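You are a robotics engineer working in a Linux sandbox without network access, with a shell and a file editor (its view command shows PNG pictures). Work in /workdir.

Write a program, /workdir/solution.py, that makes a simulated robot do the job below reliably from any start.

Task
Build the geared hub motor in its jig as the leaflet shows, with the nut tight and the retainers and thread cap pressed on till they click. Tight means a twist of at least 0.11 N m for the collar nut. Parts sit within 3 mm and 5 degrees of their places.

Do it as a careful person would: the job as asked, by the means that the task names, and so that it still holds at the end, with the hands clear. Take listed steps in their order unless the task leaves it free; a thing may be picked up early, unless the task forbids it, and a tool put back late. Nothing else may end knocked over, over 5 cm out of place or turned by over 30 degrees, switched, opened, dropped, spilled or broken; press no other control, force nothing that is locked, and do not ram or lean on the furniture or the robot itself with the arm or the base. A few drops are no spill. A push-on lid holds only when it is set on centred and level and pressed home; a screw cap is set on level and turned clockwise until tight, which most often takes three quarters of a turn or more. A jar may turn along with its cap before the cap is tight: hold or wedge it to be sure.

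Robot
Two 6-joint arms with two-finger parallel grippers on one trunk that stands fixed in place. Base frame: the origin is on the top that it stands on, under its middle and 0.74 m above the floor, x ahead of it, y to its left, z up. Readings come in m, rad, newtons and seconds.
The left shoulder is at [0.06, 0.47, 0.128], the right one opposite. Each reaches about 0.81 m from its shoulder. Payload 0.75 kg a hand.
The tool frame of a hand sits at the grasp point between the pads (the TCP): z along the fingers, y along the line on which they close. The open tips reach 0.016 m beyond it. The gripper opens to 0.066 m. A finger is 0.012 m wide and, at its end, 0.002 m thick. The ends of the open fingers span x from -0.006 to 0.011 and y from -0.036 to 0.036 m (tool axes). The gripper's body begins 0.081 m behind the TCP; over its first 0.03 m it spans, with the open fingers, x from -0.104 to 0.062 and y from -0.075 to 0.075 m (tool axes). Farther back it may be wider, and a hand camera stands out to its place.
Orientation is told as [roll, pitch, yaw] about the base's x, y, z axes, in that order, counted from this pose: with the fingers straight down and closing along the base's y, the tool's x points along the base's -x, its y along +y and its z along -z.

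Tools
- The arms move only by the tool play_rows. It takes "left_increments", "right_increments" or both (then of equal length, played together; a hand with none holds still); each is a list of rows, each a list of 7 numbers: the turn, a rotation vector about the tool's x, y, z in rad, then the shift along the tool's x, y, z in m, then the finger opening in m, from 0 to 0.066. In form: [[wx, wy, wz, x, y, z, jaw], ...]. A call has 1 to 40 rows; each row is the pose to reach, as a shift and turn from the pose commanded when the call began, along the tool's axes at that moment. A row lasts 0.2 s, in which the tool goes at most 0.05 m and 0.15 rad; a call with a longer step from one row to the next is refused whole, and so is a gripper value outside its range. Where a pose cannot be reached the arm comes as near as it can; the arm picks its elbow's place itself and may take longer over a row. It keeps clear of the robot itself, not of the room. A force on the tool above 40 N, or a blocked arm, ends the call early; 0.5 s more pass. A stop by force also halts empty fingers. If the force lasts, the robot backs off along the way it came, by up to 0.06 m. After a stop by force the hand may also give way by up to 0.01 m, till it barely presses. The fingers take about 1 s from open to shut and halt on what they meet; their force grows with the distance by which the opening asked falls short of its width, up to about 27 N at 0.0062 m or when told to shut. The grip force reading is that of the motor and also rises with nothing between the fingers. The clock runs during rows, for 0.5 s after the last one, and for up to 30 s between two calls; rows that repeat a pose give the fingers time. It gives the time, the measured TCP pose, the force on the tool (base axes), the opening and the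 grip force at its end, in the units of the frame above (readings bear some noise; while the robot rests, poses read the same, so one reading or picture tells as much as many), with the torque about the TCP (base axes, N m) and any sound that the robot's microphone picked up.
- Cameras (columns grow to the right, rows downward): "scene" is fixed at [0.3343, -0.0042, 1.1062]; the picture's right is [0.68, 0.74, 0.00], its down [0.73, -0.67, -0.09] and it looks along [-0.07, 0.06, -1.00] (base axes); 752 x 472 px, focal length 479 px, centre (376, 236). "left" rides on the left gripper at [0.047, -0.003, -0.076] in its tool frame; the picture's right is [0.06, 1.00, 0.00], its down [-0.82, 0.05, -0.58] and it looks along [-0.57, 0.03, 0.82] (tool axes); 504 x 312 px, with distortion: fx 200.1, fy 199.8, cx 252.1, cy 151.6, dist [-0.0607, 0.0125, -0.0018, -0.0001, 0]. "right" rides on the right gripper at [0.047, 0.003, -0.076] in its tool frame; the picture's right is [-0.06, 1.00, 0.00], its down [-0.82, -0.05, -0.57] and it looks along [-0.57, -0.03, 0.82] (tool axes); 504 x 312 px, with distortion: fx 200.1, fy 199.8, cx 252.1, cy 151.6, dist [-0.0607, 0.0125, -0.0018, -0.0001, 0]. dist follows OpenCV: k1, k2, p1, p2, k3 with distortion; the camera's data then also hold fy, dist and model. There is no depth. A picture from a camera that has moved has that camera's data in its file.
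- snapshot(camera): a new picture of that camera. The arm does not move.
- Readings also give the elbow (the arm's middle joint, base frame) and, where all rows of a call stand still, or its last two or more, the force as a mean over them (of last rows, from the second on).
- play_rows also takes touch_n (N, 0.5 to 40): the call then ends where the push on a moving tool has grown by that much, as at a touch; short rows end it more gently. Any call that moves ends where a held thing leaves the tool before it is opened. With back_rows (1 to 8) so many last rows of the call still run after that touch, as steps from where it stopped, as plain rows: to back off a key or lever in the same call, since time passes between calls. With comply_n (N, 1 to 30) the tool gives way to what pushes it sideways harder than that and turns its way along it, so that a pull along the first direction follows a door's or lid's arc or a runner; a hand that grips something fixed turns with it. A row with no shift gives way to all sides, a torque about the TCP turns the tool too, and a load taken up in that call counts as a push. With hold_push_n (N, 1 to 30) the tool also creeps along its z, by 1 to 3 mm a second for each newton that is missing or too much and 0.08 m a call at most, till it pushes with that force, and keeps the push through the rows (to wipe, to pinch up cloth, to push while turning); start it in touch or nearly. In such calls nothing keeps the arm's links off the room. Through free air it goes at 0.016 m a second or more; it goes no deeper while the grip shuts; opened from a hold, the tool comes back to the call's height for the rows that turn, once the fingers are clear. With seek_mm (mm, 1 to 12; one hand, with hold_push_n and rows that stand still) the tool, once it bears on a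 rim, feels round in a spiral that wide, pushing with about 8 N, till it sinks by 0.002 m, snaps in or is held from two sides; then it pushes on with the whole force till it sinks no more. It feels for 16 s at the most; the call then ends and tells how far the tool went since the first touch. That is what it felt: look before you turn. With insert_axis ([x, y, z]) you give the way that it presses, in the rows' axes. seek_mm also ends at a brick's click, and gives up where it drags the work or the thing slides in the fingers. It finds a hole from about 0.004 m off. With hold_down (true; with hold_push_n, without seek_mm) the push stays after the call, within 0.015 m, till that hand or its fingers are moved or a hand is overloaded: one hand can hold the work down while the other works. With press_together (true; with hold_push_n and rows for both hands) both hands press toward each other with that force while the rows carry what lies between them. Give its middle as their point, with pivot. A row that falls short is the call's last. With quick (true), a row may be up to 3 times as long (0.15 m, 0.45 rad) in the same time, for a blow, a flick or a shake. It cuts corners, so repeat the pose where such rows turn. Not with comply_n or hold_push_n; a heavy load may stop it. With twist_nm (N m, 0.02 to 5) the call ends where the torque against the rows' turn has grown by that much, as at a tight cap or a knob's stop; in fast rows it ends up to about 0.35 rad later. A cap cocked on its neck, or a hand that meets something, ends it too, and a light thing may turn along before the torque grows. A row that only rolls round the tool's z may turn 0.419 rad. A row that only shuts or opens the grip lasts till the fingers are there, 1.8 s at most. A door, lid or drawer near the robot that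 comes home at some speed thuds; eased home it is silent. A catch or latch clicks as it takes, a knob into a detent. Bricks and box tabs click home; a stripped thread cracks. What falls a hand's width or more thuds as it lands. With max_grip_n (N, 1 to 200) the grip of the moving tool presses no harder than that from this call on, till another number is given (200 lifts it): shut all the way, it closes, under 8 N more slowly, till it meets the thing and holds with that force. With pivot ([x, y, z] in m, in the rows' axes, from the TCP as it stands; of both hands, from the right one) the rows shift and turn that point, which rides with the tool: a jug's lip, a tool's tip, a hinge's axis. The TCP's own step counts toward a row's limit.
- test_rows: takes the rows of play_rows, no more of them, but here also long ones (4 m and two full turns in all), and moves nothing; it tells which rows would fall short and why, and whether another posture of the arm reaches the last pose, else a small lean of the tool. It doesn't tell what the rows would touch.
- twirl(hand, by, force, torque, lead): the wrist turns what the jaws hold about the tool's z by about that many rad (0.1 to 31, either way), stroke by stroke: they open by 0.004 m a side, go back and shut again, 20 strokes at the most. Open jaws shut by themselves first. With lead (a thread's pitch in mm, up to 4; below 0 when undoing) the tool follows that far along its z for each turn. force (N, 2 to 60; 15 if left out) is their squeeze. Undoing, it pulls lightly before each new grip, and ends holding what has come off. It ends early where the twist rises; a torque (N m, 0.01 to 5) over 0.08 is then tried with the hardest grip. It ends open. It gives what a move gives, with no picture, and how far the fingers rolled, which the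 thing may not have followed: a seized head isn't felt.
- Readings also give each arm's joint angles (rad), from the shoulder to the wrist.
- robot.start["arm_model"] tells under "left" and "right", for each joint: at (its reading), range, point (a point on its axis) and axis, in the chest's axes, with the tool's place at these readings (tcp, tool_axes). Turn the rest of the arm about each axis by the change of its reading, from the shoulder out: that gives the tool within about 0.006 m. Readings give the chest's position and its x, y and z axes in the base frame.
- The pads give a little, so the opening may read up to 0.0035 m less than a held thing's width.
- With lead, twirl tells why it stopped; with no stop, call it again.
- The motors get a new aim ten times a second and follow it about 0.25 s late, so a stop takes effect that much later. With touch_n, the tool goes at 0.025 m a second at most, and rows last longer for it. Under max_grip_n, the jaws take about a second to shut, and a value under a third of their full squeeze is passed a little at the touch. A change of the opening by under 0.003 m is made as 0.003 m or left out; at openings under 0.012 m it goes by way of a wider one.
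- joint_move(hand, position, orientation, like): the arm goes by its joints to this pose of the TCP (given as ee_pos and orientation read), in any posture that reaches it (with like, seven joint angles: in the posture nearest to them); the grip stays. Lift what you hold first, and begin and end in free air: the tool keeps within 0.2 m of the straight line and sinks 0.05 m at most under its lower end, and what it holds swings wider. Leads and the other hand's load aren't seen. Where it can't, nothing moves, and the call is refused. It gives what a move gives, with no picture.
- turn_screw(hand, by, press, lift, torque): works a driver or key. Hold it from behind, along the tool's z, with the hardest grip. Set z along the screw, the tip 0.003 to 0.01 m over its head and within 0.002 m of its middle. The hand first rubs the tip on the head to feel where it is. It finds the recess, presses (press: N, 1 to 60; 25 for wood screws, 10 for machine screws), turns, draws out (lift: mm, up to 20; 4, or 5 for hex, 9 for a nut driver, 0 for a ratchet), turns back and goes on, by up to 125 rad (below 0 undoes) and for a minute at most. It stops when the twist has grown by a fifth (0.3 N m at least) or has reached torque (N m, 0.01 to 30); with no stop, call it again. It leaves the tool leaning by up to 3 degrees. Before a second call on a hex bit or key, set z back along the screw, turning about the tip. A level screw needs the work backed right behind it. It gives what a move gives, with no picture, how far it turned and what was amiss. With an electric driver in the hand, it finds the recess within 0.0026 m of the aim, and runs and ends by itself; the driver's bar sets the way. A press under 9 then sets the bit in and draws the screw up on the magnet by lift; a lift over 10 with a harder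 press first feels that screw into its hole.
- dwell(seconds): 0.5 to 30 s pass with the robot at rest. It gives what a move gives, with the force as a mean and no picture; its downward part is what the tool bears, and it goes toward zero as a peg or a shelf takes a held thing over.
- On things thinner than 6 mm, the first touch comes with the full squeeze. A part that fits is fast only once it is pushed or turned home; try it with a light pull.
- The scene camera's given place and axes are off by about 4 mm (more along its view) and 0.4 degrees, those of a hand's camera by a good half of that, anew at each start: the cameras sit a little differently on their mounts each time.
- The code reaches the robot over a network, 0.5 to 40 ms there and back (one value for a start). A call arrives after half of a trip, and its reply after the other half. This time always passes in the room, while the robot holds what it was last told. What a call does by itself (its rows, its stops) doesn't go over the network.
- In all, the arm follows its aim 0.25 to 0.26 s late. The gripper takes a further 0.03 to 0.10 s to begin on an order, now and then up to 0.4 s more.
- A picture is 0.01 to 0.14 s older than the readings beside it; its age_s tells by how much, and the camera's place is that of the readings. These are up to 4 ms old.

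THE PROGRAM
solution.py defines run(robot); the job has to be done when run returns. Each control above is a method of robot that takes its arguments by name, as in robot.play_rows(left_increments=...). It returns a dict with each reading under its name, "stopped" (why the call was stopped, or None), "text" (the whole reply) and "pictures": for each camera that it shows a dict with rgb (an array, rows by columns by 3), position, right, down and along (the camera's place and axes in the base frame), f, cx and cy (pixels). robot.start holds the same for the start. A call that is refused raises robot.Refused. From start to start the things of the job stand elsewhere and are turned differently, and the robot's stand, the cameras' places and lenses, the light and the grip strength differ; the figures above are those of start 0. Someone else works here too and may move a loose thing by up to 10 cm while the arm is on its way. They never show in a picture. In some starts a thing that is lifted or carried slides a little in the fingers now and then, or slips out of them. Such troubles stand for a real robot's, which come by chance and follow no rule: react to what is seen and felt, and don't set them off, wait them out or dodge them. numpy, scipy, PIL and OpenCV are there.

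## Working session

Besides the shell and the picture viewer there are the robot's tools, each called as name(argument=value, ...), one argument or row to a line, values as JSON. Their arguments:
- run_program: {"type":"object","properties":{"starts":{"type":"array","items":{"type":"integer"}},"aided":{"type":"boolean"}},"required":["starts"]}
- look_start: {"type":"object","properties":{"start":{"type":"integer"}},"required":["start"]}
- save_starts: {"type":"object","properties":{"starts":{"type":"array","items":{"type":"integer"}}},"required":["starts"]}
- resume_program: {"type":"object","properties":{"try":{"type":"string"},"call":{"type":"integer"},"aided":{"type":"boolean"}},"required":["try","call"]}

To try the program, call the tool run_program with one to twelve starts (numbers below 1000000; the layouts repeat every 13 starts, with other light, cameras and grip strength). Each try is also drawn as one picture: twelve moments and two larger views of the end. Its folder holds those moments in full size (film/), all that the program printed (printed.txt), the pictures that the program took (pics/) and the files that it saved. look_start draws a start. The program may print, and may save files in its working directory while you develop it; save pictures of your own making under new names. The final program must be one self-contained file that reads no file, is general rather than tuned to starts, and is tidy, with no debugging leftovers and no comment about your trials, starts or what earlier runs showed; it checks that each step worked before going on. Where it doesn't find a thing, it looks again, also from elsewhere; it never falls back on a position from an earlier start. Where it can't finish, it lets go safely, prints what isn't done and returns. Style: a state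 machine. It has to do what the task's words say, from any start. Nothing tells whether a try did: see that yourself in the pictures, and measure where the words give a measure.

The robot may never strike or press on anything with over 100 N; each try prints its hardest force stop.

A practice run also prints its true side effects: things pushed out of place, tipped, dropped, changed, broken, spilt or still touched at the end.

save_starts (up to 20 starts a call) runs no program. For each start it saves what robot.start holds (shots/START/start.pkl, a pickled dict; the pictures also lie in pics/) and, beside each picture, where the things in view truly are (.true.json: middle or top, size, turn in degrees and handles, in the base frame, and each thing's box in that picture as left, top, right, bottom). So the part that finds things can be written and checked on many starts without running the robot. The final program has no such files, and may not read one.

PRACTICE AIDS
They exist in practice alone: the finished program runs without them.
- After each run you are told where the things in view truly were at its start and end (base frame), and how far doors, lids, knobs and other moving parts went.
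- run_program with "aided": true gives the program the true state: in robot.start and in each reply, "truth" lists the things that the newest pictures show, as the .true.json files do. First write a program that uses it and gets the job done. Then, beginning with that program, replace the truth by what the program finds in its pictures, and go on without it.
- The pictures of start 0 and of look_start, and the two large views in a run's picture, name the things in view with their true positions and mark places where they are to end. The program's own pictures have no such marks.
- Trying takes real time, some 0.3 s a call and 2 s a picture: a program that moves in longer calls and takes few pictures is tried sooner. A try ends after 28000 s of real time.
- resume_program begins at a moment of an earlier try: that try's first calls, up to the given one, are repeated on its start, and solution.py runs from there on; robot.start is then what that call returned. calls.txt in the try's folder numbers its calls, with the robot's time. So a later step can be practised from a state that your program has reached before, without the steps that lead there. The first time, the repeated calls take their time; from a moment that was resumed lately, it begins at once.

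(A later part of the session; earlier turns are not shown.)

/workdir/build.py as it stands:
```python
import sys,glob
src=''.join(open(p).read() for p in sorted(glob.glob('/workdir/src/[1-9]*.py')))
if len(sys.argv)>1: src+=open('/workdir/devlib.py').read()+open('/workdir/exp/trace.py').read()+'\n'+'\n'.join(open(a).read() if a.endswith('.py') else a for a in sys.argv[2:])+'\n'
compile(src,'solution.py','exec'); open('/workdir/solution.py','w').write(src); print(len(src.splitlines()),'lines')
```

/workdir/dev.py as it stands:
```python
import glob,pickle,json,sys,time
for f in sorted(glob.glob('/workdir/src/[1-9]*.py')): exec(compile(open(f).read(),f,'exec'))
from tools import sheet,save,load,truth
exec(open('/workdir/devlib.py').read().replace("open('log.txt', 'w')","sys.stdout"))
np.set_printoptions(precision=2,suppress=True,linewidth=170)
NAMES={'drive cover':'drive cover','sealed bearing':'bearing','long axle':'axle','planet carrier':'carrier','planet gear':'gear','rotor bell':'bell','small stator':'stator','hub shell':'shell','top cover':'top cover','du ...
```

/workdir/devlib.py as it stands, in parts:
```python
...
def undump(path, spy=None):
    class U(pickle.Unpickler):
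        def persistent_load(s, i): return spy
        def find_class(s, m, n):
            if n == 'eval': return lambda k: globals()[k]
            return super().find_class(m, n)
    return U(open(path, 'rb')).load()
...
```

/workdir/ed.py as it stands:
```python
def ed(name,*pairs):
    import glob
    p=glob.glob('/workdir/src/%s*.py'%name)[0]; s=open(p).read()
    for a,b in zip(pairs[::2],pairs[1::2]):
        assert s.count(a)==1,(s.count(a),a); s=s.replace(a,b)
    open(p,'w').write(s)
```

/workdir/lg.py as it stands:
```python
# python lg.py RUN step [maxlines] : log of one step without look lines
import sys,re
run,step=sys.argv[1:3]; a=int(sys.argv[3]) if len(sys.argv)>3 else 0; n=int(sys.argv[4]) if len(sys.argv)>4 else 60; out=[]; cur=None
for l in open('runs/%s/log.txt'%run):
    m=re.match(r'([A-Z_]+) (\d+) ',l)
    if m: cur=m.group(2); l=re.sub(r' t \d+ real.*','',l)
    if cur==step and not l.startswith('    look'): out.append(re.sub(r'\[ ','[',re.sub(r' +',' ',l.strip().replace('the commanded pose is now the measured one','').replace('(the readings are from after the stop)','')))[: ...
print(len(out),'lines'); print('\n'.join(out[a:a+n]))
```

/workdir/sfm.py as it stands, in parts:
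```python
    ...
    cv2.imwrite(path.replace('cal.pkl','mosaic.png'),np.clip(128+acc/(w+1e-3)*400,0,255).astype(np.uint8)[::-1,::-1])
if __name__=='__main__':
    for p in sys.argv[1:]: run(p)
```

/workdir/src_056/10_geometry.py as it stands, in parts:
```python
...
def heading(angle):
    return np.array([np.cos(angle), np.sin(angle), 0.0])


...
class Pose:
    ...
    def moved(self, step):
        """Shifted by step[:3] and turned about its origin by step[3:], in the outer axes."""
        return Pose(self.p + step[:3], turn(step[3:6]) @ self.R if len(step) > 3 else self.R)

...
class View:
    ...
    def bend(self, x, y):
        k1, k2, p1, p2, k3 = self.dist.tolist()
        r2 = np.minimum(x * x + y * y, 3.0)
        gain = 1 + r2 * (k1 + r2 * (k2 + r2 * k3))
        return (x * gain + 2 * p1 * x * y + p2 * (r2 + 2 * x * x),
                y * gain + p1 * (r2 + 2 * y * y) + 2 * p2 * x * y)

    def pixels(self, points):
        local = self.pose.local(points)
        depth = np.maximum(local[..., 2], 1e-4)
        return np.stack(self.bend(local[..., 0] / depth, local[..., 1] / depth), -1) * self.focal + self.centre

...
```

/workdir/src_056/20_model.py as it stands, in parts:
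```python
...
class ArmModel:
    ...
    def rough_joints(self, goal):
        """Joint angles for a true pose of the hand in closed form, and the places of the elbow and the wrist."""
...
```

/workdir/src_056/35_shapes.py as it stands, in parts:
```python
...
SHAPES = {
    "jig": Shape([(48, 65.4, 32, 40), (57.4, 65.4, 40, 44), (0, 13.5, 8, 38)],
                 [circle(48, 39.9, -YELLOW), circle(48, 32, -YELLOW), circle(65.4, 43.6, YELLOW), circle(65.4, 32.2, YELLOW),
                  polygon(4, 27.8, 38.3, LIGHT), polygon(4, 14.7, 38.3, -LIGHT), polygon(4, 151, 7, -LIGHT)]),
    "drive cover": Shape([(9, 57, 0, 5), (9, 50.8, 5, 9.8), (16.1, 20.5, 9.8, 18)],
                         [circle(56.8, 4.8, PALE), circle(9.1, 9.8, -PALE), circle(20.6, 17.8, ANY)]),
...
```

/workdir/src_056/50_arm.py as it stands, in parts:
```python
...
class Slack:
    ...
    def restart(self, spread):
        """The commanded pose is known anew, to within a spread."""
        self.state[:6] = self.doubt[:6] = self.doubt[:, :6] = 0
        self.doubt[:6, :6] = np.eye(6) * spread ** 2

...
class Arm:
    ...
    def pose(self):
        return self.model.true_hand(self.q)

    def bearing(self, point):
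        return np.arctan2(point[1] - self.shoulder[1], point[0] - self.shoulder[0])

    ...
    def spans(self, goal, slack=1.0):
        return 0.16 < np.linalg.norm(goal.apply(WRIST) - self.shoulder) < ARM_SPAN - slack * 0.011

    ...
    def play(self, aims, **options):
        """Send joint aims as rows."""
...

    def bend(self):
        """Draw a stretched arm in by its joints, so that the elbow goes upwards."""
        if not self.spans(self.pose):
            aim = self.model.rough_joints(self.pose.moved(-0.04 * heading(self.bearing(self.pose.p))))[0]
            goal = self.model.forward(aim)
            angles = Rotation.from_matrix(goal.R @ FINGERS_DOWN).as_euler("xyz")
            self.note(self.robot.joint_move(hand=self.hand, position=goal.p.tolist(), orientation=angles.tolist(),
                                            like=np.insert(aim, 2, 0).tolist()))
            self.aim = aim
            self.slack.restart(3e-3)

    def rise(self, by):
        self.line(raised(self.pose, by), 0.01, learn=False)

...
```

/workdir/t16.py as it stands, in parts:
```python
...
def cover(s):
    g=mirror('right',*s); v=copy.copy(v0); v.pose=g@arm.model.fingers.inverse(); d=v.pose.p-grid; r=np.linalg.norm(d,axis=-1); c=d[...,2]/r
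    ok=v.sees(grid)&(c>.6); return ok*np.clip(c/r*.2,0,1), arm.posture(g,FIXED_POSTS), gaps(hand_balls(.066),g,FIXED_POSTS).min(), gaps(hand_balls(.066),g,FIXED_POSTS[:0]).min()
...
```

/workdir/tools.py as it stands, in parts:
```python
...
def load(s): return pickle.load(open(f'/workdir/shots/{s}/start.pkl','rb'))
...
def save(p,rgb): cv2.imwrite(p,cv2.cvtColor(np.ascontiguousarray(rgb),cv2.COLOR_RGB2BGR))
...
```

```bash
cd /workdir; rm -rf runs/055_*/pics runs/056_start5[5-9]/pics runs/056_start6*/pics; head -8 runs/056_start48/log.txt | cut -c1-200; head -8 runs/056_start48/calls.txt; python lg.py 056_start54 17 | head -42 | cut -c1-220; python lg.py 056_start53 1 | cut -c1-170 | head -90;  python lg.py 056_start53 3 | cut -c1-220 | sed -n 14,36p
```

```text
SURVEY 0 drive cover call 0  real 0
  SETBACK the left arm was stopped: stopped in row 16 (left hand): the arm was blocked; the commanded pose is now the measured one
RECOVER 0 drive cover call 3 t 8 real 7
SURVEY 0 drive cover call 3 t 8 real 7
    look left #36 n128 jump [-0.33 -0.44 -0.31] left [-0.   -0.   -0.02]
    look left #38 n95 jump [-0.01 -0.52  0.01] left [ 0.01 -0.06 -0.02]
    look left #40 n107 jump [ 0.31  0.31 -0.05] left [0.05 0.07 0.01]
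    look left #42 n100 jump [ 0.03 -0.12 -0.26] left [-0.01  0.03 -0.04]
1 1.5 s joint_move
2 3.2 s play_rows
3 7.6 s play_rows
4 9.2 s joint_move
5 11.3 s play_rows
6 11.3 s snapshot
7 16.2 s play_rows
8 16.2 s snapshot
66 lines
CHOOSE 17 washer call 842
plan left to axle m4.3 at [202. 374. 14.] lean -0 twist 4 -> 2
REACH 17 washer call 842
fit washer s0.98 n96 at [201.4 374.6 14. ] d [-0.1 0.1 0. ] [0. 0. 0.] tilt 0.0 ERR [0.1 0.1 0. ] tilt 0
GRASP 17 washer call 845
846 tip [-0.3 -0.6 24.2] F [-0.4 0.3 2.1] T -0.01 w 43.7
847 tip [0.7 0.5 12.9] F [0.7 -0.5 2.4] T -0.03 w 43.7
848 tip [0.7 0.5 12.8] F [0.7 -0.1 1.3] T -0.01 w 28.5
fit washer s0.80 n80 at [201.5 375.1 14. ] d [0.1 0.5 0. ] [0. 0. 0.] tilt 0.0 ERR [0.3 -0.4 0. ] tilt 0
850 tip [0.5 -0. 52.3] F [-0.5 1. -2.7] T 0.02 w 28.5
CARRY 17 washer call 850
fit washer s0.65 n82 at [201.4 375.3 53.4] d [-0.2 0.2 0.1] [-1.2 -2.1 -0. ] tilt 2.2 ERR [0.1 -0.2 0.4] tilt 0
fit washer s0.65 n81 at [202.9 374.3 50.5] d [1.3 -0.9 1.1] [-2. -3.8 0. ] tilt 4.2 ERR [1.6 -1.2 -2.5] tilt 0
SETBACK the left arm was stopped: stopped in row 3 (left hand): the held thing left the tool; 
RECOVER 17 washer call 853
854 part [11.2 -9.4 225.1] tilt 0.6 F [-0.3 -0.1 0.1] T -0.01 w 44.5
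855 part [12.6 -9.7 254.1] tilt 0.5 F [-1. 5.7 -2.2] T 0.00 w 44.5
SEARCH 17 washer call 855
fit washer s0.00 n192 at [255.8 -121.1 14. ] d [0.8 0.1 0. ] [0. 0. 0.] tilt 0.0 ERR [71.8 -129.4 -137. ] tilt 68
fit washer s0.00 n96 at [286.5 -4.2 14. ] d [0. 0. 0.] [0. 0. 0.] tilt 0.0 ERR [102.5 -12.6 -137. ] tilt 68
fit washer s0.00 n192 at [328.4 -10.5 14. ] d [-0.1 -0.3 0. ] [0. 0. 0.] tilt 0.0 ERR [144.5 -18.8 -137. ] tilt 68
fit washer s0.16 n192 at [322.3 51.7 14. ] d [2.7 6.4 0. ] [0. 0. 0.] tilt 0.0 ERR [138.3 43.3 -137. ] tilt 68
fit washer s0.00 n193 at [291.9 -41.9 14. ] d [-0.6 -0.2 0. ] [0. 0. 0.] tilt 0.0 ERR [108. -50.3 -137. ] tilt 68
fit washer s0.09 n127 at [279.8 29. 0. ] d [-2.2 1.7 0. ] [0. 0. 0.] tilt 0.0 ERR [95.8 20.6 -151. ] tilt 68
fit washer s0.29 n181 at [235.4 -79.3 0. ] d [-7.6 1.4 0. ] [0. 0. 0.] tilt 0.0 ERR [51.4 -87.7 -151. ] tilt 68
fit washer s0.07 n192 at [261.9 -31.7 0. ] d [-8.1 1. 0. ] [0. 0. 0.] tilt 0.0 ERR [77.9 -40. -151. ] tilt 68
missing [] truth [('thick washer', [0.182, 0.009, 0.153], 68)]
CHOOSE 17 washer call 862
SETBACK no arm can take the washer to its seat
RECOVER 17 washer call 862
CHOOSE 17 washer call 862
SETBACK no arm can take the washer to its seat
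RECOVER 17 washer call 862
CHOOSE 17 washer call 862
SETBACK no arm can take the washer to its seat
RECOVER 17 washer call 862
CHOOSE 17 washer call 862
SETBACK no arm can take the washer to its seat
RECOVER 17 washer call 862
CHOOSE 17 washer call 862
SETBACK no arm can take the washer to its seat
109 lines
CHOOSE 1 bearing call 89
plan left to drive cover m3.0 at [57. -64. 0.] lean -10 twist 0 -> 1
REACH 1 bearing call 89
fit bearing s1.00 n144 at [56.7 -64. 0. ] d [-0.5 -0.2 0. ] [0. 0. 0.] tilt 0.0 ERR [-0.4 0.1 0. ] tilt 0
GRASP 1 bearing call 93
94 tip [-0.6 -0.2 17.4] F [0.1 -11.1 -0.9] T -0.02 w 45.8
95 tip [-0.2 1.7 1.6] F [0. -2.8 2.3] T 0.03 w 45.8
96 tip [-0.5 -0.5 7.1] F [-0.5 -2.1 -3.1] T 0.03 w 45.8
97 tip [0. -0. 7.9] F [0.4 3.3 -1.6] T 0.02 w 45.8
98 tip [-0.2 0.8 4.6] F [0.2 -2.1 1.6] T 0.02 w 45.8
99 tip [-0.3 1.6 2.4] F [-0.5 -1.8 4.6] T 0.01 w 31.1
fit bearing s0.87 n127 at [56.7 -63.7 0. ] d [-0. 0.4 0. ] [0. 0. 0.] tilt 0.0 ERR [0.6 0.5 0. ] tilt 0
101 tip [-0.2 0.8 43.1] F [0. -3.1 -1.9] T -0.01 w 31.1
CARRY 1 bearing call 101
fit bearing s0.78 n127 at [56.7 -64.6 40.6] d [0.1 0.1 -0.2] [1. -0. 0.] tilt 1.1 ERR [0.5 -0.5 -0.4] tilt 0
fit bearing s0.68 n132 at [56.7 -66. 38.1] d [0.1 -1.2 1.2] [-3.4 0.1 0. ] tilt 3.3 ERR [0.6 -1.5 -3. ] tilt 0
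ALIGN 1 bearing call 104
fit bearing s0.68 n127 at [169.5 41.6 70.5] d [-0. 0.1 -0. ] [0.4 0.1 -0. ] tilt 0.3 ERR [0.3 -0.3 0.5] tilt 1
fit bearing s0.54 n132 at [170.1 40.1 67.7] d [0.5 -1.4 1.2] [-4.3 -1. 0. ] tilt 4.5 ERR [0.7 -1.3 -2.3] tilt 1
106 part [-0.5 0.9 60.4] tilt 0.2 F [-0.2 -2.3 1.3] T 0.00 w 31.1
107 part [0.2 -0.3 60. ] tilt 0.2 F [1.3 -2.1 0.3] T 0.03 w 31.1
INSERT 1 bearing call 107
108 part [0.2 0.2 58.1] tilt 0.2 F [0.9 -1. 1.4] T -0.01 w 31.1
109 part [0.1 0.1 57.5] tilt 0.1 F [-1.3 4.9 1.5] T 0.01 w 31.1
110 part [0.1 -0.2 57.4] tilt 0.1 F [-0.1 -0.4 4.9] T 0.00 w 31.1
111 part [0.1 -0.3 57.4] tilt 0.2 F [0.7 -2.4 8.8] T -0.04 w 30.8
112 part [0.6 0.8 66.4] tilt 0.1 F [0.4 0.3 -2.5] T 0.00 w 31.1
ALIGN 1 bearing call 112
fit bearing s0.69 n127 at [169.8 42.5 65.9] d [0. 0. 0.] [0.3 0.1 0. ] tilt 0.3 ERR [-0.5 -0.4 -0.1] tilt 1
fit bearing s0.50 n132 at [170.3 41.1 63.2] d [0.5 -1.4 1.2] [-4.2 -1. 0. ] tilt 4.4 ERR [-0. -1.4 -2.8] tilt 1
fit bearing s0.68 n127 at [169.7 42.7 66.2] d [-0.1 0.2 0.3] [0.9 0.3 -0. ] tilt 0.9 ERR [-0.5 -0.3 0.2] tilt 1
114 part [0.4 0.5 60.8] tilt 0.3 F [0.1 -0.2 1.1] T -0.01 w 31.1
115 part [0.4 0.4 60.8] tilt 0.3 F [-0.2 -1. 1.5] T 0.00 w 31.1
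INSERT 1 bearing call 115
116 part [-0.7 0.4 59.7] tilt 0.2 F [-0.1 3.3 1. ] T 0.00 w 31.1
117 part [-0.6 -0.5 57.6] tilt 0.1 F [-0.3 5.1 -0.5] T 0.03 w 30.8
118 part [-0.6 -1. 57.5] tilt 0.2 F [1. -3.9 3.9] T -0.02 w 31.1
119 part [-0.6 -0.8 57.5] tilt 0.3 F [1.9 -5.8 2. ] T 0.03 w 31.1
120 part [-0.6 -0.8 57.3] tilt 0.4 F [1.8 -1.4 9.8] T -0.03 w 31.1
121 part [0.1 0.2 66.3] tilt 0.1 F [0.6 -0.5 -2.2] T 0.04 w 31.1
ALIGN 1 bearing call 121
fit bearing s0.65 n127 at [169.4 42. 66. ] d [-0. -0. 0.] [-0.1 -0.1 -0. ] tilt 0.3 ERR [0.2 0.1 0. ] tilt 2
fit bearing s0.54 n132 at [170. 40.5 63.3] d [0.5 -1.4 1.3] [-4.6 -1.2 0. ] tilt 4.8 ERR [0.7 -0.9 -2.7] tilt 2
fit bearing s0.65 n127 at [169.4 42.1 66.2] d [-0.1 0.1 0.2] [0.3 0.1 -0. ] tilt 0.2 ERR [0.1 0.2 0.2] tilt 2
123 part [0.4 0.2 59.7] tilt 0.2 F [0.2 0.3 1. ] T -0.01 w 30.8
124 part [0.3 0.2 59.6] tilt 0.1 F [-0.8 1.6 -0.4] T 0.00 w 30.8
125 part [0.4 -1.2 59. ] tilt 0.2 F [0.2 -2.5 -0.5] T 0.00 w 30.8
126 part [1.1 0.3 59.1] tilt 0.4 F [-0.6 0.2 -0.5] T 0.03 w 30.8
127 part [1.2 -0.9 59. ] tilt 0.4 F [0.9 -3. 0.6] T 0.01 w 30.8
INSERT 1 bearing call 127
128 part [1.4 -0.2 57.4] tilt 0.3 F [0.7 -1.4 1.6] T 0.01 w 30.8
129 part [1.5 -0.2 57.4] tilt 0.1 F [-1.1 5.7 3.9] T 0.01 w 31.1
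130 part [1.4 -0.3 57.4] tilt 0.1 F [0.8 0. 4.4] T 0.04 w 30.8
131 part [1.4 -0.5 57.3] tilt 0.1 F [0. -0.1 8.4] T 0.08 w 30.8
132 part [0.6 -0.1 67.3] tilt 0.1 F [0.1 -0.4 -2.6] T -0.01 w 30.8
ALIGN 1 bearing call 132
fit bearing s0.72 n126 at [170.2 41.9 67.2] d [0.1 0. -0. ] [0.1 -0. 0. ] tilt 0.1 ERR [-0.1 0.1 0.2] tilt 2
fit bearing s0.59 n130 at [170.8 40.5 64.7] d [0.7 -1.4 1.4] [-4.4 -1.5 0. ] tilt 4.8 ERR [0.4 -0.9 -2.4] tilt 2
fit bearing s0.72 n126 at [170.2 42. 67.4] d [0. 0.1 0.1] [0.4 0. 0. ] tilt 0.3 ERR [-0.1 0.1 0.4] tilt 2
134 part [-0.8 -0.3 61.6] tilt 0.0 F [0.1 -0.3 1. ] T -0.01 w 30.8
fit carrier s0.24 n209 at [317.7 -279.4 37.3] d [-1.2 -3.1 1.2] [-5.4 2. 0.9] tilt 5.3 ERR [0.2 -1.8 -2.7] tilt 0
SETBACK the right arm was stopped: stopped in row 10 (right hand): the held thing left the tool; 
RECOVER 3 carrier call 221
222 part [246.3 201.5 70. ] tilt 0.8 F [-0.8 0.2 1.4] T -0.01 w 30.1
223 part [244.4 202.3 95. ] tilt 1.8 F [0.8 0.4 -2.3] T 0.02 w 30.1
SEARCH 3 carrier call 223
fit carrier s0.59 n825 at [317.3 -255.2 0. ] d [-1. 0.3 0. ] [0. 0. -4.2] tilt 0.0 ERR [0.5 -0.3 0. ] tilt 0
fit carrier s0.04 n539 at [421.5 -282. 0. ] d [1.2 2. 0. ] [0. 0. -0.5] tilt 0.0 ERR [104.7 -27. 0. ] tilt 0
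fit carrier s0.04 n444 at [418.5 -338.4 0. ] d [-1.8 -0.4 0. ] [0. 0. 0.4] tilt 0.0 ERR [101.7 -83.4 0. ] tilt 0
missing [] truth [('planet carrier', [0.314, -0.258, 0.019], 0)]
CHOOSE 3 carrier call 229
plan right to axle m4.0 at [317. -255. 0.] lean 40 twist 131 -> 15
REACH 3 carrier call 229
fit carrier s0.70 n263 at [317.5 -256.1 0. ] d [0.2 -0.9 0. ] [0. 0. -0.2] tilt 0.0 ERR [0.7 -1.2 0. ] tilt 0
GRASP 3 carrier call 232
233 tip [-0.5 0.2 49.3] F [4.1 1.7 -0.4] T 0.01 w 30.1
234 tip [0. 0.6 48.2] F [-3. -0.4 0.5] T 0.07 w 30.1
235 tip [-0.4 0.1 27.7] F [1.1 1.2 1.7] T 0.05 w 30.1
236 tip [-0.3 -0. 26.7] F [2.3 0.6 2.8] T 0.09 w 16.4
fit carrier s0.74 n198 at [317.2 -256.1 0. ] d [-0.3 0. 0. ] [0. 0. 0.4] tilt 0.0 ERR [0.4 -1.2 0. ] tilt 0
238 tip [0.3 0.5 66.4] F [0. 0.7 -7.2] T 0.01 w 16.4
CARRY 3 carrier call 238
fit carrier s0.73 n195 at [317.7 -255.6 39.4] d [0.1 0.1 -0.4] [0.1 0.1 0.3] tilt 0.3 ERR [0.8 -0.8 0.4] tilt 0
```

```bash
cd /workdir && cat tools.py | head -40; cat > t69.py <<'E'
import sys; A=sys.argv[1:]; sys.argv=['x','']
from dev import *
def unpack(v):
    v=copy.copy(v); v.rgb=cv2.imdecode(v.rgb,-1); v.covered=cv2.imdecode(v.covered,-1); return v
def drops(run='055'):
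    for f in sorted(glob.glob('runs/%s_start*/drops.pkl'%run)):
        for i,d in enumerate(undump(f)):
            d['name']=f.split('start')[1].split('/')[0]+'.%d'%i; yield d
def crop(v,p,r,size=150):
    c=v.pixels(p[None])[0]; h=r*200/np.linalg.norm(v.pose.p-p); k=size/2/h
    return cv2.warpAffine(v.rgb,np.array([[k,0,size/2-k*c[0]],[0,k,size/2-k*c[1]]]),(size,size),flags=cv2.INTER_CUBIC),(lambda px:(px-c)*k+size/2)
if __name__=='__main__':
    T=[]
    for d in drops():
        if len(d['views'])>3 and d['kind']!='axle':
            for v in d['views'][3:5]:
                im=crop(unpack(v),d['truth']['centre'],SHAPES[d['kind']].radius*1.3+.012)[0]; cv2.putText(im,'%s %s %d'%(d['name'],d['kind'][:4],d['truth']['tilt']),(2,12),0,.4,(255,0,255)); T.append(im)
    while len(T)%10: T.append(T[0]*0)
    save('v/a.png',np.vstack([np.hstack(T[i:i+10]) for i in range(0,len(T),10)]))
E
python t69.py; python - <<'E'
import sys; sys.argv=['x','']
from dev import *
np.set_printoptions(precision=3,suppress=True,linewidth=160)
M=undump('runs/056_start48/moves.pkl',None)
for m in M[:4]: print(m['n'],m['hand'],m['by'],'\n q0',m['q0'],' a0',m['a0'],'\n',m['aims'][-1],' q',m['q'],m['F'])
E
```

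```text
import pickle, json, numpy as np, cv2
def load(s): return pickle.load(open(f'/workdir/shots/{s}/start.pkl','rb'))
def truth(s): return json.load(open(f'/workdir/shots/{s}/pics/000_scene.true.json'))['things']
def save(p,rgb): cv2.imwrite(p,cv2.cvtColor(np.ascontiguousarray(rgb),cv2.COLOR_RGB2BGR))
def ortho(pic,z=0.0,x0=-0.3,x1=0.45,y0=-0.6,y1=0.6,res=0.001):
    xs=np.arange(x1,x0,-res); ys=np.arange(y1,y0,-res)
    X,Y=np.meshgrid(xs,ys,indexing='ij')
    P=np.stack([X,Y,np.full_like(X,z)],-1)-np.array(pic['position'])
    d=P@np.array(pic['along'])
    u=P@np.array(pic['right'])/d*pic['f']+pic['cx']; v=P@np.array(pic['down'])/d*pic['f']+pic['cy']
    return cv2.remap(pic['rgb'],u.astype(np.float32),v.astype(np.float32),cv2.INTER_CUBIC)
import glob,sys
def sheet(files,out,cols=2,fx=2,crop=None,label=True):
    ims=[]
    for f in files:
        im=cv2.imread(f) if isinstance(f,str) else f
        if crop: im=im[crop[1]:crop[3],crop[0]:crop[2]]
        im=cv2.resize(im,None,fx=fx,fy=fx,interpolation=cv2.INTER_CUBIC if fx>=1 else cv2.INTER_AREA)
        if label and isinstance(f,str): cv2.putText(im,f.split('/')[-1][:-4],(4,16),0,.5,(0,255,255),1)
        ims.append(im)
    H=max(i.shape[0] for i in ims); W=max(i.shape[1] for i in ims)
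    ims=[cv2.copyMakeBorder(i,0,H-i.shape[0],0,W-i.shape[1],0) for i in ims]
    while len(ims)%cols: ims.append(np.zeros_like(ims[0]))
    cv2.imwrite(out,np.vstack([np.hstack(ims[i:i+cols]) for i in range(0,len(ims),cols)]))
2 right follow/travel 
 q0 [ 0.338  0.026  1.439 -0.004  1.693  0.337]  a0 [ 0.338  0.015  1.431 -0.004  1.693  0.337] 
 [ 0.256 -0.295  1.837 -0.047  1.411  0.258]  q [ 0.257 -0.275  1.84  -0.043  1.412  0.257] [2.1 1.1 1.3]
3 left follow/travel 
 q0 [0.984 0.946 0.098 0.001 2.211 0.977]  a0 [0.984 0.503 0.879 0.001 1.785 0.978] 
 [ 0.255  1.317 -1.452 -0.606  3.066 -0.353]  q [ 0.283  0.804  0.198 -0.079  2.178  0.248] [-0.1  0.1 -2. ]
5 left follow/travel 
 q0 [ 0.284  0.478  0.854 -0.068  1.893  0.272]  a0 [ 0.286  0.438  0.862 -0.068  1.881  0.274] 
 [ 0.242 -0.247  1.758 -0.04   1.441  0.242]  q [ 0.243 -0.228  1.758 -0.041  1.447  0.242] [ 2.7 -1.1  1.4]
7 left follow/travel 
 q0 [ 0.243 -0.228  1.758 -0.041  1.447  0.242]  a0 [ 0.242 -0.247  1.758 -0.04   1.441  0.242] 
 [ 0.778 -0.178  1.666 -0.071  1.673  2.17 ]  q [ 0.776 -0.159  1.679 -0.071  1.671  2.17 ] [ 0.2  0.1 -1.5]
```

View /workdir/v/a.png

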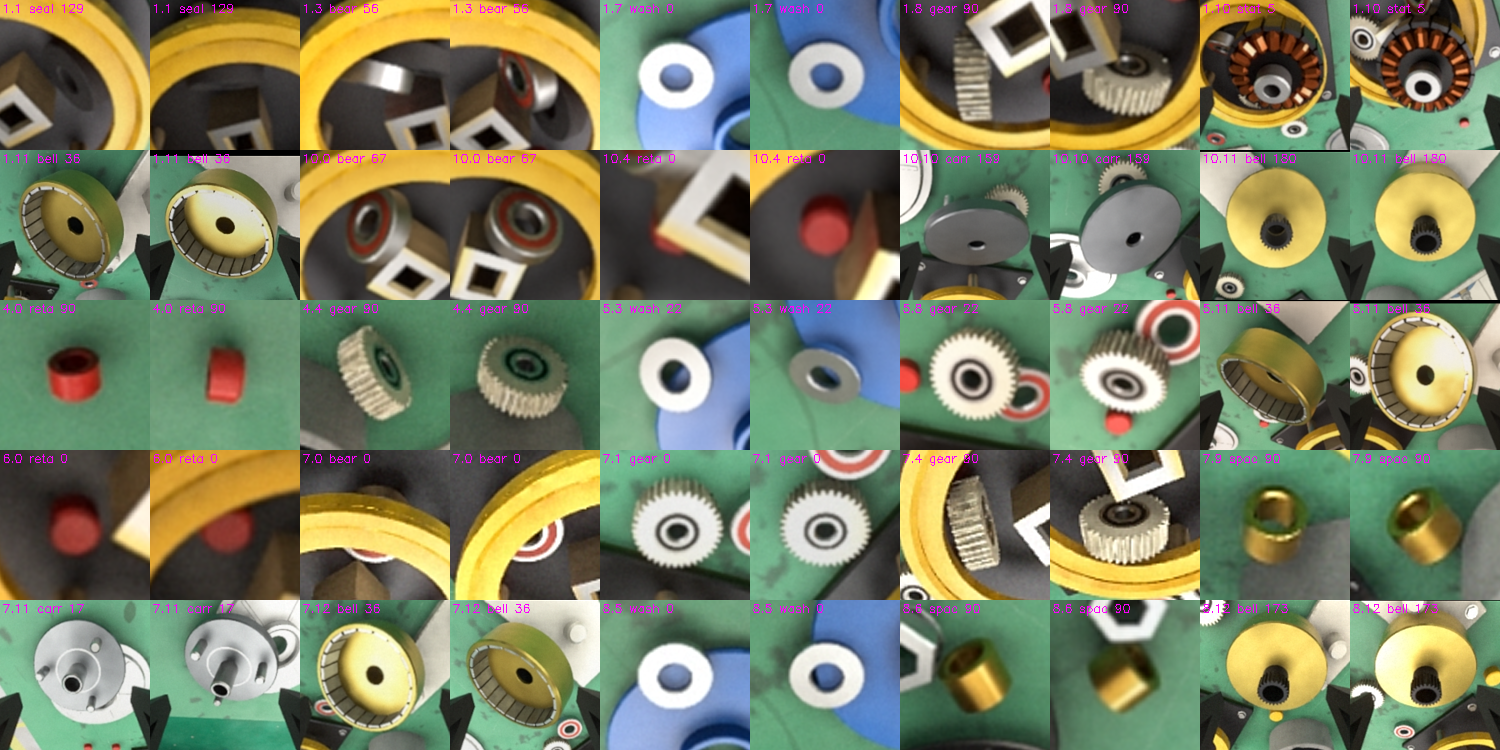

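```bash
cd /workdir && python - <<'E'
import pickle,cv2,numpy as np
a=[pickle.load(open('shots/%s/start.pkl'%s,'rb'))['pictures']['scene']['rgb'] for s in (48,1003)]
cv2.imwrite('v/b.png',np.hstack(a)[...,::-1])
E
```

```text
(no output)
```

View /workdir/v/b.png

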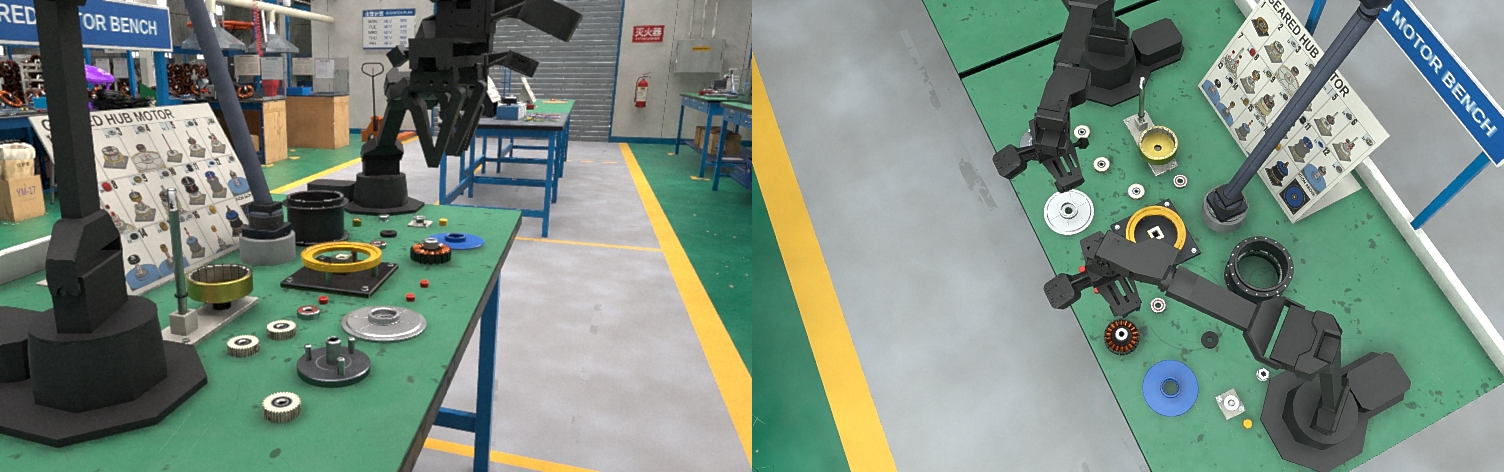

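```bash
cd /workdir && cat > exp/bend.py <<'E'
def EXPERIMENT(B):
    a=B.cell.arms['left']
    for k in range(3):
        a.bend(); print(k,a.aim.round(2),a.q.round(2),a.reply['text'][:330].replace('\n',' | ') if k<2 else '')
        if a.spans(a.pose): break
E
python build.py dev exp/bend.py
```

```text
2498 lines
```

run_program(
  starts=[48],
  aided=true,
)

```text
start 48: the program ran to its end; ended at 3 s after 3 calls; force stops 0; side effects: none; picture: runs/057_start48/film.png
truly, at the start (base frame, m): drive cover middle [0.294, -0.217, 0.009], turned 94.0 degrees; sealed bearing middle [0.186, -0.222, 0.005], turned 97.0 degrees; long axle middle [0.065, -0.335, 0.101], turned 90.0 degrees; planet carrier middle [0.28, -0.354, 0.019], turned 99.0 degrees; planet gear middle [0.179, -0.289, 0.006], turned 96.0 degrees; planet gear middle [0.157, -0.346, 0.006], turned 79.0 degrees; planet gear middle [0.265, -0.453, 0.006], turned 57.0 degrees; rotor bell middle [0.065, -0.25, 0.034], turned 90.0 degrees; small stator middle [0.284, 0.085, 0.019], turned 86.0 degrees; hub shell middle [0.033, 0.14, 0.046], turned 89.0 degrees; top cover middle [0.304, 0.206, 0.008], turned 92.0 degrees; sealed bearing middle [0.169, 0.126, 0.005], turned 114.0 degrees; dust seal middle [0.163, 0.213, 0.005], turned 122.0 degrees; brass spacer middle [0.071, 0.27, 0.007], turned 105.0 degrees; thick washer middle [0.2, 0.325, 0.016], turned 90.0 degrees; gear retainer middle [0.304, -0.12, 0.005], turned 127.0 degrees
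truly, at the end (base frame, m): drive cover middle [0.294, -0.217, 0.009], turned 94.0 degrees; sealed bearing middle [0.186, -0.222, 0.005], turned 97.0 degrees; long axle middle [0.065, -0.335, 0.101], turned 90.0 degrees; planet carrier middle [0.28, -0.354, 0.019], turned 99.0 degrees; planet gear middle [0.179, -0.289, 0.006], turned 96.0 degrees; planet gear middle [0.157, -0.346, 0.006], turned 79.0 degrees; planet gear middle [0.265, -0.453, 0.006], turned 57.0 degrees; rotor bell middle [0.065, -0.25, 0.034], turned 90.0 degrees; small stator middle [0.284, 0.085, 0.019], turned 86.0 degrees; hub shell middle [0.033, 0.14, 0.046], turned 89.0 degrees; top cover middle [0.304, 0.206, 0.008], turned 92.0 degrees; sealed bearing middle [0.169, 0.126, 0.005], turned 114.0 degrees; dust seal middle [0.163, 0.213, 0.005], turned 122.0 degrees; brass spacer middle [0.071, 0.27, 0.007], turned 105.0 degrees; thick washer middle [0.2, 0.325, 0.016], turned 90.0 degrees; gear retainer middle [0.304, -0.12, 0.005], turned 127.0 degrees
0 [0.98 0.5  0.88 0.   1.79 0.98] [0.98 0.95 0.1  0.   2.21 0.98] time_s: 1.5 | left_ee_pos: [0.345, 0.041, 0.2078] | left_orientation: [0.093, 0.063, -0.004] | left_ft_force: [11.4, -15.8, 11.4] | left_wrist_torque: [-0.12, -0.08, -0.02] | left_gripper_width: 0.066 | left_grasp_force: 0.0 | left_joint angles: [0.984, 0.946, 0.0, 0.098, 0.002, 2.21, 0.979] | left_elbow: [0.214, 0.2379, 0.2551] | right_ee_pos: [
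1 [0.98 0.52 0.89 0.   1.84 0.98] [0.98 0.98 0.09 0.   2.21 0.98] time_s: 2.3 | left_ee_pos: [0.3457, 0.0386, 0.1896] | left_orientation: [0.122, 0.084, -0.002] | left_ft_force: [11.6, -17.5, 10.9] | left_wrist_torque: [-0.06, -0.08, 0.0] | left_gripper_width: 0.066 | left_grasp_force: 0.0 | left_joint angles: [0.984, 0.981, 0.0, 0.099, 0.003, 2.21, 0.979] | left_elbow: [0.2158, 0.235, 0.2459] | right_ee_pos: [
2 [0.98 0.56 0.9  0.   1.84 0.98] [0.98 1.02 0.1  0.01 2.21 0.98] 
calls 3 real 2 cpu 0 mem 90
```

```bash
cd /workdir && python - <<'E'
from ed import ed
ed('50','self.pose.moved(-0.04 * heading(self.bearing(self.pose.p))))[0]','self.pose.moved(-0.15 * heading(self.bearing(self.pose.p))))[0]')
E
python build.py dev exp/bend.py
```

```text
2498 lines
```

run_program(
  starts=[48],
  aided=true,
)

```text
start 48: the program ran to its end; ended at 4 s after 3 calls; force stops 0; side effects: none; picture: runs/058_start48/film.png
truly, at the start (base frame, m): drive cover middle [0.294, -0.217, 0.009], turned 94.0 degrees; sealed bearing middle [0.186, -0.222, 0.005], turned 97.0 degrees; long axle middle [0.065, -0.335, 0.101], turned 90.0 degrees; planet carrier middle [0.28, -0.354, 0.019], turned 99.0 degrees; planet gear middle [0.179, -0.289, 0.006], turned 96.0 degrees; planet gear middle [0.157, -0.346, 0.006], turned 79.0 degrees; planet gear middle [0.265, -0.453, 0.006], turned 57.0 degrees; rotor bell middle [0.065, -0.25, 0.034], turned 90.0 degrees; small stator middle [0.284, 0.085, 0.019], turned 86.0 degrees; hub shell middle [0.033, 0.14, 0.046], turned 89.0 degrees; top cover middle [0.304, 0.206, 0.008], turned 92.0 degrees; sealed bearing middle [0.169, 0.126, 0.005], turned 114.0 degrees; dust seal middle [0.163, 0.213, 0.005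], turned 122.0 degrees; brass spacer middle [0.071, 0.27, 0.007], turned 105.0 degrees; thick washer middle [0.2, 0.325, 0.016], turned 90.0 degrees; gear retainer middle [0.304, -0.12, 0.005], turned 127.0 degrees
truly, at the end (base frame, m): drive cover middle [0.294, -0.217, 0.009], turned 94.0 degrees; sealed bearing middle [0.186, -0.222, 0.005], turned 97.0 degrees; long axle middle [0.065, -0.335, 0.101], turned 90.0 degrees; planet carrier middle [0.28, -0.354, 0.019], turned 99.0 degrees; planet gear middle [0.179, -0.289, 0.006], turned 96.0 degrees; planet gear middle [0.157, -0.346, 0.006], turned 79.0 degrees; planet gear middle [0.265, -0.453, 0.006], turned 57.0 degrees; rotor bell middle [0.065, -0.25, 0.034], turned 90.0 degrees; small stator middle [0.284, 0.085, 0.019], turned 86.0 degrees; hub shell middle [0.033, 0.14, 0.046], turned 89.0 degrees; top cover middle [0.304, 0.206, 0.008], turned 92.0 degrees; sealed bearing middle [0.169, 0.126, 0.005], turned 114.0 degrees; dust seal middle [0.163, 0.213, 0.005], turned 122.0 degrees; brass spacer middle [0.071, 0.27, 0.007], turned 105.0 degrees; thick washer middle [0.2, 0.325, 0.016], turned 90.0 degrees; gear retainer middle [0.304, -0.12, 0.005], turned 127.0 degrees
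0 [0.98 0.07 1.51 0.   1.58 0.98] [0.98 0.92 0.1  0.   2.21 0.98] time_s: 2.2 | left_ee_pos: [0.3441, 0.0426, 0.219] | left_orientation: [0.075, 0.051, -0.004] | left_ft_force: [11.3, -15.6, 11.8] | left_wrist_torque: [-0.12, -0.08, -0.01] | left_gripper_width: 0.066 | left_grasp_force: 0.0 | left_joint angles: [0.984, 0.923, 0.0, 0.098, 0.002, 2.21, 0.979] | left_elbow: [0.212, 0.2409, 0.2611] | right_ee_pos: 
1 [0.98 0.07 1.52 0.   1.64 0.98] [0.98 0.92 0.1  0.   2.21 0.98] time_s: 3.0 | left_ee_pos: [0.3441, 0.0426, 0.219] | left_orientation: [0.075, 0.051, -0.004] | left_ft_force: [10.5, -17.3, 12.9] | left_wrist_torque: [-0.1, -0.09, 0.02] | left_gripper_width: 0.066 | left_grasp_force: 0.0 | left_joint angles: [0.984, 0.923, 0.0, 0.098, 0.002, 2.21, 0.979] | left_elbow: [0.212, 0.2409, 0.2611] | right_ee_pos: [0
2 [0.98 0.07 1.52 0.   1.64 0.98] [0.98 0.92 0.1  0.   2.21 0.98] 
calls 3 real 2 cpu 0 mem 90
```

```bash
cd /workdir && python - <<'E'
import re
s=open('src/50_arm.py').read()
a=s.index('    def bend(self):'); b=s.index('    def rise(self, by):')
s=s[:a]+'''    def bend(self):
        """Draw a stretched arm in. While the wrist is at the end of its range, the elbow can only go upwards."""
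        if not self.spans(self.pose):
            bent = self.model.rough_joints(self.pose.moved(-0.03 * heading(self.bearing(self.pose.p))))[0]
            path = np.linspace(self.aim, bent, 8)
            path[:, 4] = self.model.limits[4, 1]
            self.slack.restart(5e-3)
            self.play([*path, bent])

'''+s[b:]
open('src/50_arm.py','w').write(s)
E
python build.py dev exp/bend.py
```

```text
2496 lines
```

run_program(
  starts=[48],
  aided=true,
)

```text
start 48: the program ran to its end; ended at 3 s after 1 calls; force stops 0; side effects: none; picture: runs/059_start48/film.png
truly, at the start (base frame, m): drive cover middle [0.294, -0.217, 0.009], turned 94.0 degrees; sealed bearing middle [0.186, -0.222, 0.005], turned 97.0 degrees; long axle middle [0.065, -0.335, 0.101], turned 90.0 degrees; planet carrier middle [0.28, -0.354, 0.019], turned 99.0 degrees; planet gear middle [0.179, -0.289, 0.006], turned 96.0 degrees; planet gear middle [0.157, -0.346, 0.006], turned 79.0 degrees; planet gear middle [0.265, -0.453, 0.006], turned 57.0 degrees; rotor bell middle [0.065, -0.25, 0.034], turned 90.0 degrees; small stator middle [0.284, 0.085, 0.019], turned 86.0 degrees; hub shell middle [0.033, 0.14, 0.046], turned 89.0 degrees; top cover middle [0.304, 0.206, 0.008], turned 92.0 degrees; sealed bearing middle [0.169, 0.126, 0.005], turned 114.0 degrees; dust seal middle [0.163, 0.213, 0.005], turned 122.0 degrees; brass spacer middle [0.071, 0.27, 0.007], turned 105.0 degrees; thick washer middle [0.2, 0.325, 0.016], turned 90.0 degrees; gear retainer middle [0.304, -0.12, 0.005], turned 127.0 degrees
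truly, at the end (base frame, m): drive cover middle [0.294, -0.217, 0.009], turned 94.0 degrees; sealed bearing middle [0.186, -0.222, 0.005], turned 97.0 degrees; long axle middle [0.065, -0.335, 0.101], turned 90.0 degrees; planet carrier middle [0.28, -0.354, 0.019], turned 99.0 degrees; planet gear middle [0.179, -0.289, 0.006], turned 96.0 degrees; planet gear middle [0.157, -0.346, 0.006], turned 79.0 degrees; planet gear middle [0.265, -0.453, 0.006], turned 57.0 degrees; rotor bell middle [0.065, -0.25, 0.034], turned 90.0 degrees; small stator middle [0.284, 0.085, 0.019], turned 86.0 degrees; hub shell middle [0.033, 0.14, 0.046], turned 89.0 degrees; top cover middle [0.304, 0.206, 0.008], turned 92.0 degrees; sealed bearing middle [0.169, 0.126, 0.005], turned 114.0 degrees; dust seal middle [0.163, 0.213, 0.005], turned 122.0 degrees; brass spacer middle [0.071, 0.27, 0.007], turned 105.0 degrees; thick washer middle [0.2, 0.325, 0.016], turned 90.0 degrees; gear retainer middle [0.304, -0.12, 0.005], turned 127.0 degrees
0 [0.98 0.56 0.79 0.   1.82 0.98] [0.98 0.59 0.79 0.   1.83 0.98] time_s: 2.8 | left_ee_pos: [0.3355, 0.0559, 0.2003] | left_orientation: [0.058, 0.042, -0.005] | left_ft_force: [4.5, -5.5, 2.2] | left_wrist_torque: [0.05, 0.07, -0.02] | left_gripper_width: 0.066 | left_grasp_force: 0.0 | left_joint angles: [0.983, 0.592, 0.0, 0.791, 0.002, 1.829, 0.976] | left_elbow: [0.18, 0.2899, 0.3441] | right_ee_pos: [0.4
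calls 1 real 2 cpu 0 mem 90
```

```bash
cd /workdir
sed -n 1,175p src/10_geometry.py
```

```text
import copy
import enum
import functools
import itertools
from dataclasses import dataclass

import cv2
import numpy as np
from scipy.spatial.transform import Rotation

MM = 1e-3
DEG = np.pi / 180
UP = np.array([0.0, 0.0, 1.0])
HANDS = ("left", "right")
JOINTS = [0, 1, 3, 4, 5, 6]
FINGERS_DOWN = np.diag([-1.0, 1.0, -1.0])


# ---------------------------------------------------------------- geometry

def turn(vector):
    """Rotation matrix of a rotation vector."""
    return cv2.Rodrigues(np.asarray(vector, float).reshape(3, 1))[0]


def turn_of(matrix):
    """Rotation vector of a rotation matrix."""
    return Rotation.from_matrix(matrix).as_rotvec()


def unit(vector):
    return vector / np.linalg.norm(vector, axis=-1, keepdims=True)


def wrap(angle, period=2 * np.pi):
    return (angle + period / 2) % period - period / 2


def angle_about(axis, a, b):
    """The turn about an axis that takes direction a towards direction b."""
    return np.arctan2(np.linalg.det([axis, a, b]), a @ b - (axis @ a) * (axis @ b))


def heading(angle):
    return np.array([np.cos(angle), np.sin(angle), 0.0])


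def at_height(point, z):
    return np.array([point[0], point[1], z])


def attitude(azimuth, lean=0.0, roll=0.0):
    """Tool axes with the camera facing azimuth; a positive lean tips the fingers that way."""
    return turn(UP * azimuth) @ turn([roll, 0, 0]) @ turn([0, -lean, 0]) @ FINGERS_DOWN


def azimuth_of(pose):
    return np.arctan2(pose.R[1, 1], pose.R[0, 1]) - np.pi / 2


def yaw_of(pose):
    return np.arctan2(pose.R[1, 0], pose.R[0, 0])


def tilt_of(pose):
    return np.arccos(np.clip(pose.R[2, 2], -1, 1))


def upright(point, yaw=0.0):
    return Pose(point, turn(UP * yaw))


def raised(pose, by):
    return pose.moved(UP * by)


class Pose:
    """A rigid frame: origin p, axes in the columns of R."""

    def __init__(self, p=(0, 0, 0), R=None):
        self.p = np.array(p, float)
        self.R = np.eye(3) if R is None else np.array(R, float)

    def __matmul__(self, other):
        return Pose(self.p + self.R @ other.p, self.R @ other.R)

    def squared(self):
        """The same pose with its axes set at right angles again."""
        left, _, right = np.linalg.svd(self.R)
        return Pose(self.p, left @ right)

    def inverse(self):
        return Pose(-self.R.T @ self.p, self.R.T)

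    def apply(self, points):
        return np.asarray(points) @ self.R.T + self.p

    def local(self, points):
        return (np.asarray(points) - self.p) @ self.R

    def moved(self, step):
        """Shifted by step[:3] and turned about its origin by step[3:], in the outer axes."""
        return Pose(self.p + step[:3], turn(step[3:6]) @ self.R if len(step) > 3 else self.R)

    def minus(self, other):
        """The step that takes the other pose to this one."""
        return np.r_[self.p - other.p, turn_of(self.R @ other.R.T)]


def slopes(function, size, step=1e-5):
    """Value and Jacobian of a vector function at zero."""
    value = function(np.zeros(size))
    return value, np.stack([(function(e * step) - value) / step for e in np.eye(size)], -1)


class View:
    """A picture with its lens and the camera's pose (axes: right, down, along)."""

    def __init__(self, picture):
        self.rgb = np.ascontiguousarray(picture["rgb"])
        self.focal = np.array([picture["f"], picture.get("fy", picture["f"])])
        self.centre = np.array([picture["cx"], picture["cy"]])
        self.dist = np.array(picture.get("dist", np.zeros(5)), float)
        self.read = Pose(picture["position"], np.transpose([picture[k] for k in ("right", "down", "along")])).squared()
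        self.pose = self.read
        self.covered = np.zeros(self.rgb.shape[:2], np.uint8)

    @functools.lru_cache(6)
    def smooth(self):
        return cv2.GaussianBlur(self.rgb.astype(np.float32), (0, 0), 0.6)

    def gradient(self):
        return np.dstack([cv2.Sobel(self.smooth(), -1, *order, scale=1 / 8) for order in ((1, 0), (0, 1))])

    def bend(self, x, y):
        k1, k2, p1, p2, k3 = self.dist.tolist()
        r2 = np.minimum(x * x + y * y, 3.0)
        gain = 1 + r2 * (k1 + r2 * (k2 + r2 * k3))
        return (x * gain + 2 * p1 * x * y + p2 * (r2 + 2 * x * x),
                y * gain + p1 * (r2 + 2 * y * y) + 2 * p2 * x * y)

    def pixels(self, points):
        local = self.pose.local(points)
        depth = np.maximum(local[..., 2], 1e-4)
        return np.stack(self.bend(local[..., 0] / depth, local[..., 1] / depth), -1) * self.focal + self.centre

    def rays(self, pixels):
        """Directions of pixels in the camera's own axes, with unit depth."""
        seen = (np.asarray(pixels, float) - self.centre) / self.focal
        flat = seen.copy()
        for _ in range(10):
            flat += seen - np.stack(self.bend(flat[..., 0], flat[..., 1]), -1)
        return np.concatenate([flat, np.ones_like(flat[..., :1])], -1)

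    def on_level(self, pixels, z):
        rays = self.rays(pixels) @ self.pose.R.T
        return self.pose.p + rays * ((z - self.pose.p[2]) / rays[..., 2:])

    def sees(self, points, margin=3):
        """Which of the points lie in the picture and clear of the fingers."""
        pixels = np.rint(self.pixels(points)).astype(int)
        inside = np.clip(pixels, margin, np.array(self.covered.shape[::-1]) - 1 - margin)
        return (pixels == inside).all(-1) & (self.covered[inside[..., 1], inside[..., 0]] == 0)


def sample(image, pixels, mode=cv2.INTER_LINEAR):
    """Image values at an array of pixel positions."""
    grid = np.asarray(pixels, np.float32)
    flat = grid.reshape(-1, grid.shape[-2], 2)
    return cv2.remap(image, flat, None, mode).reshape(grid.shape[:-1] + image.shape[2:])


def level_grid(low, high, pitch, z):
    xs, ys = np.arange(low[0], high[0], pitch), np.arange(low[1], high[1], pitch)
    return np.stack(np.broadcast_arrays(xs[:, None], ys[None], z), -1)
```

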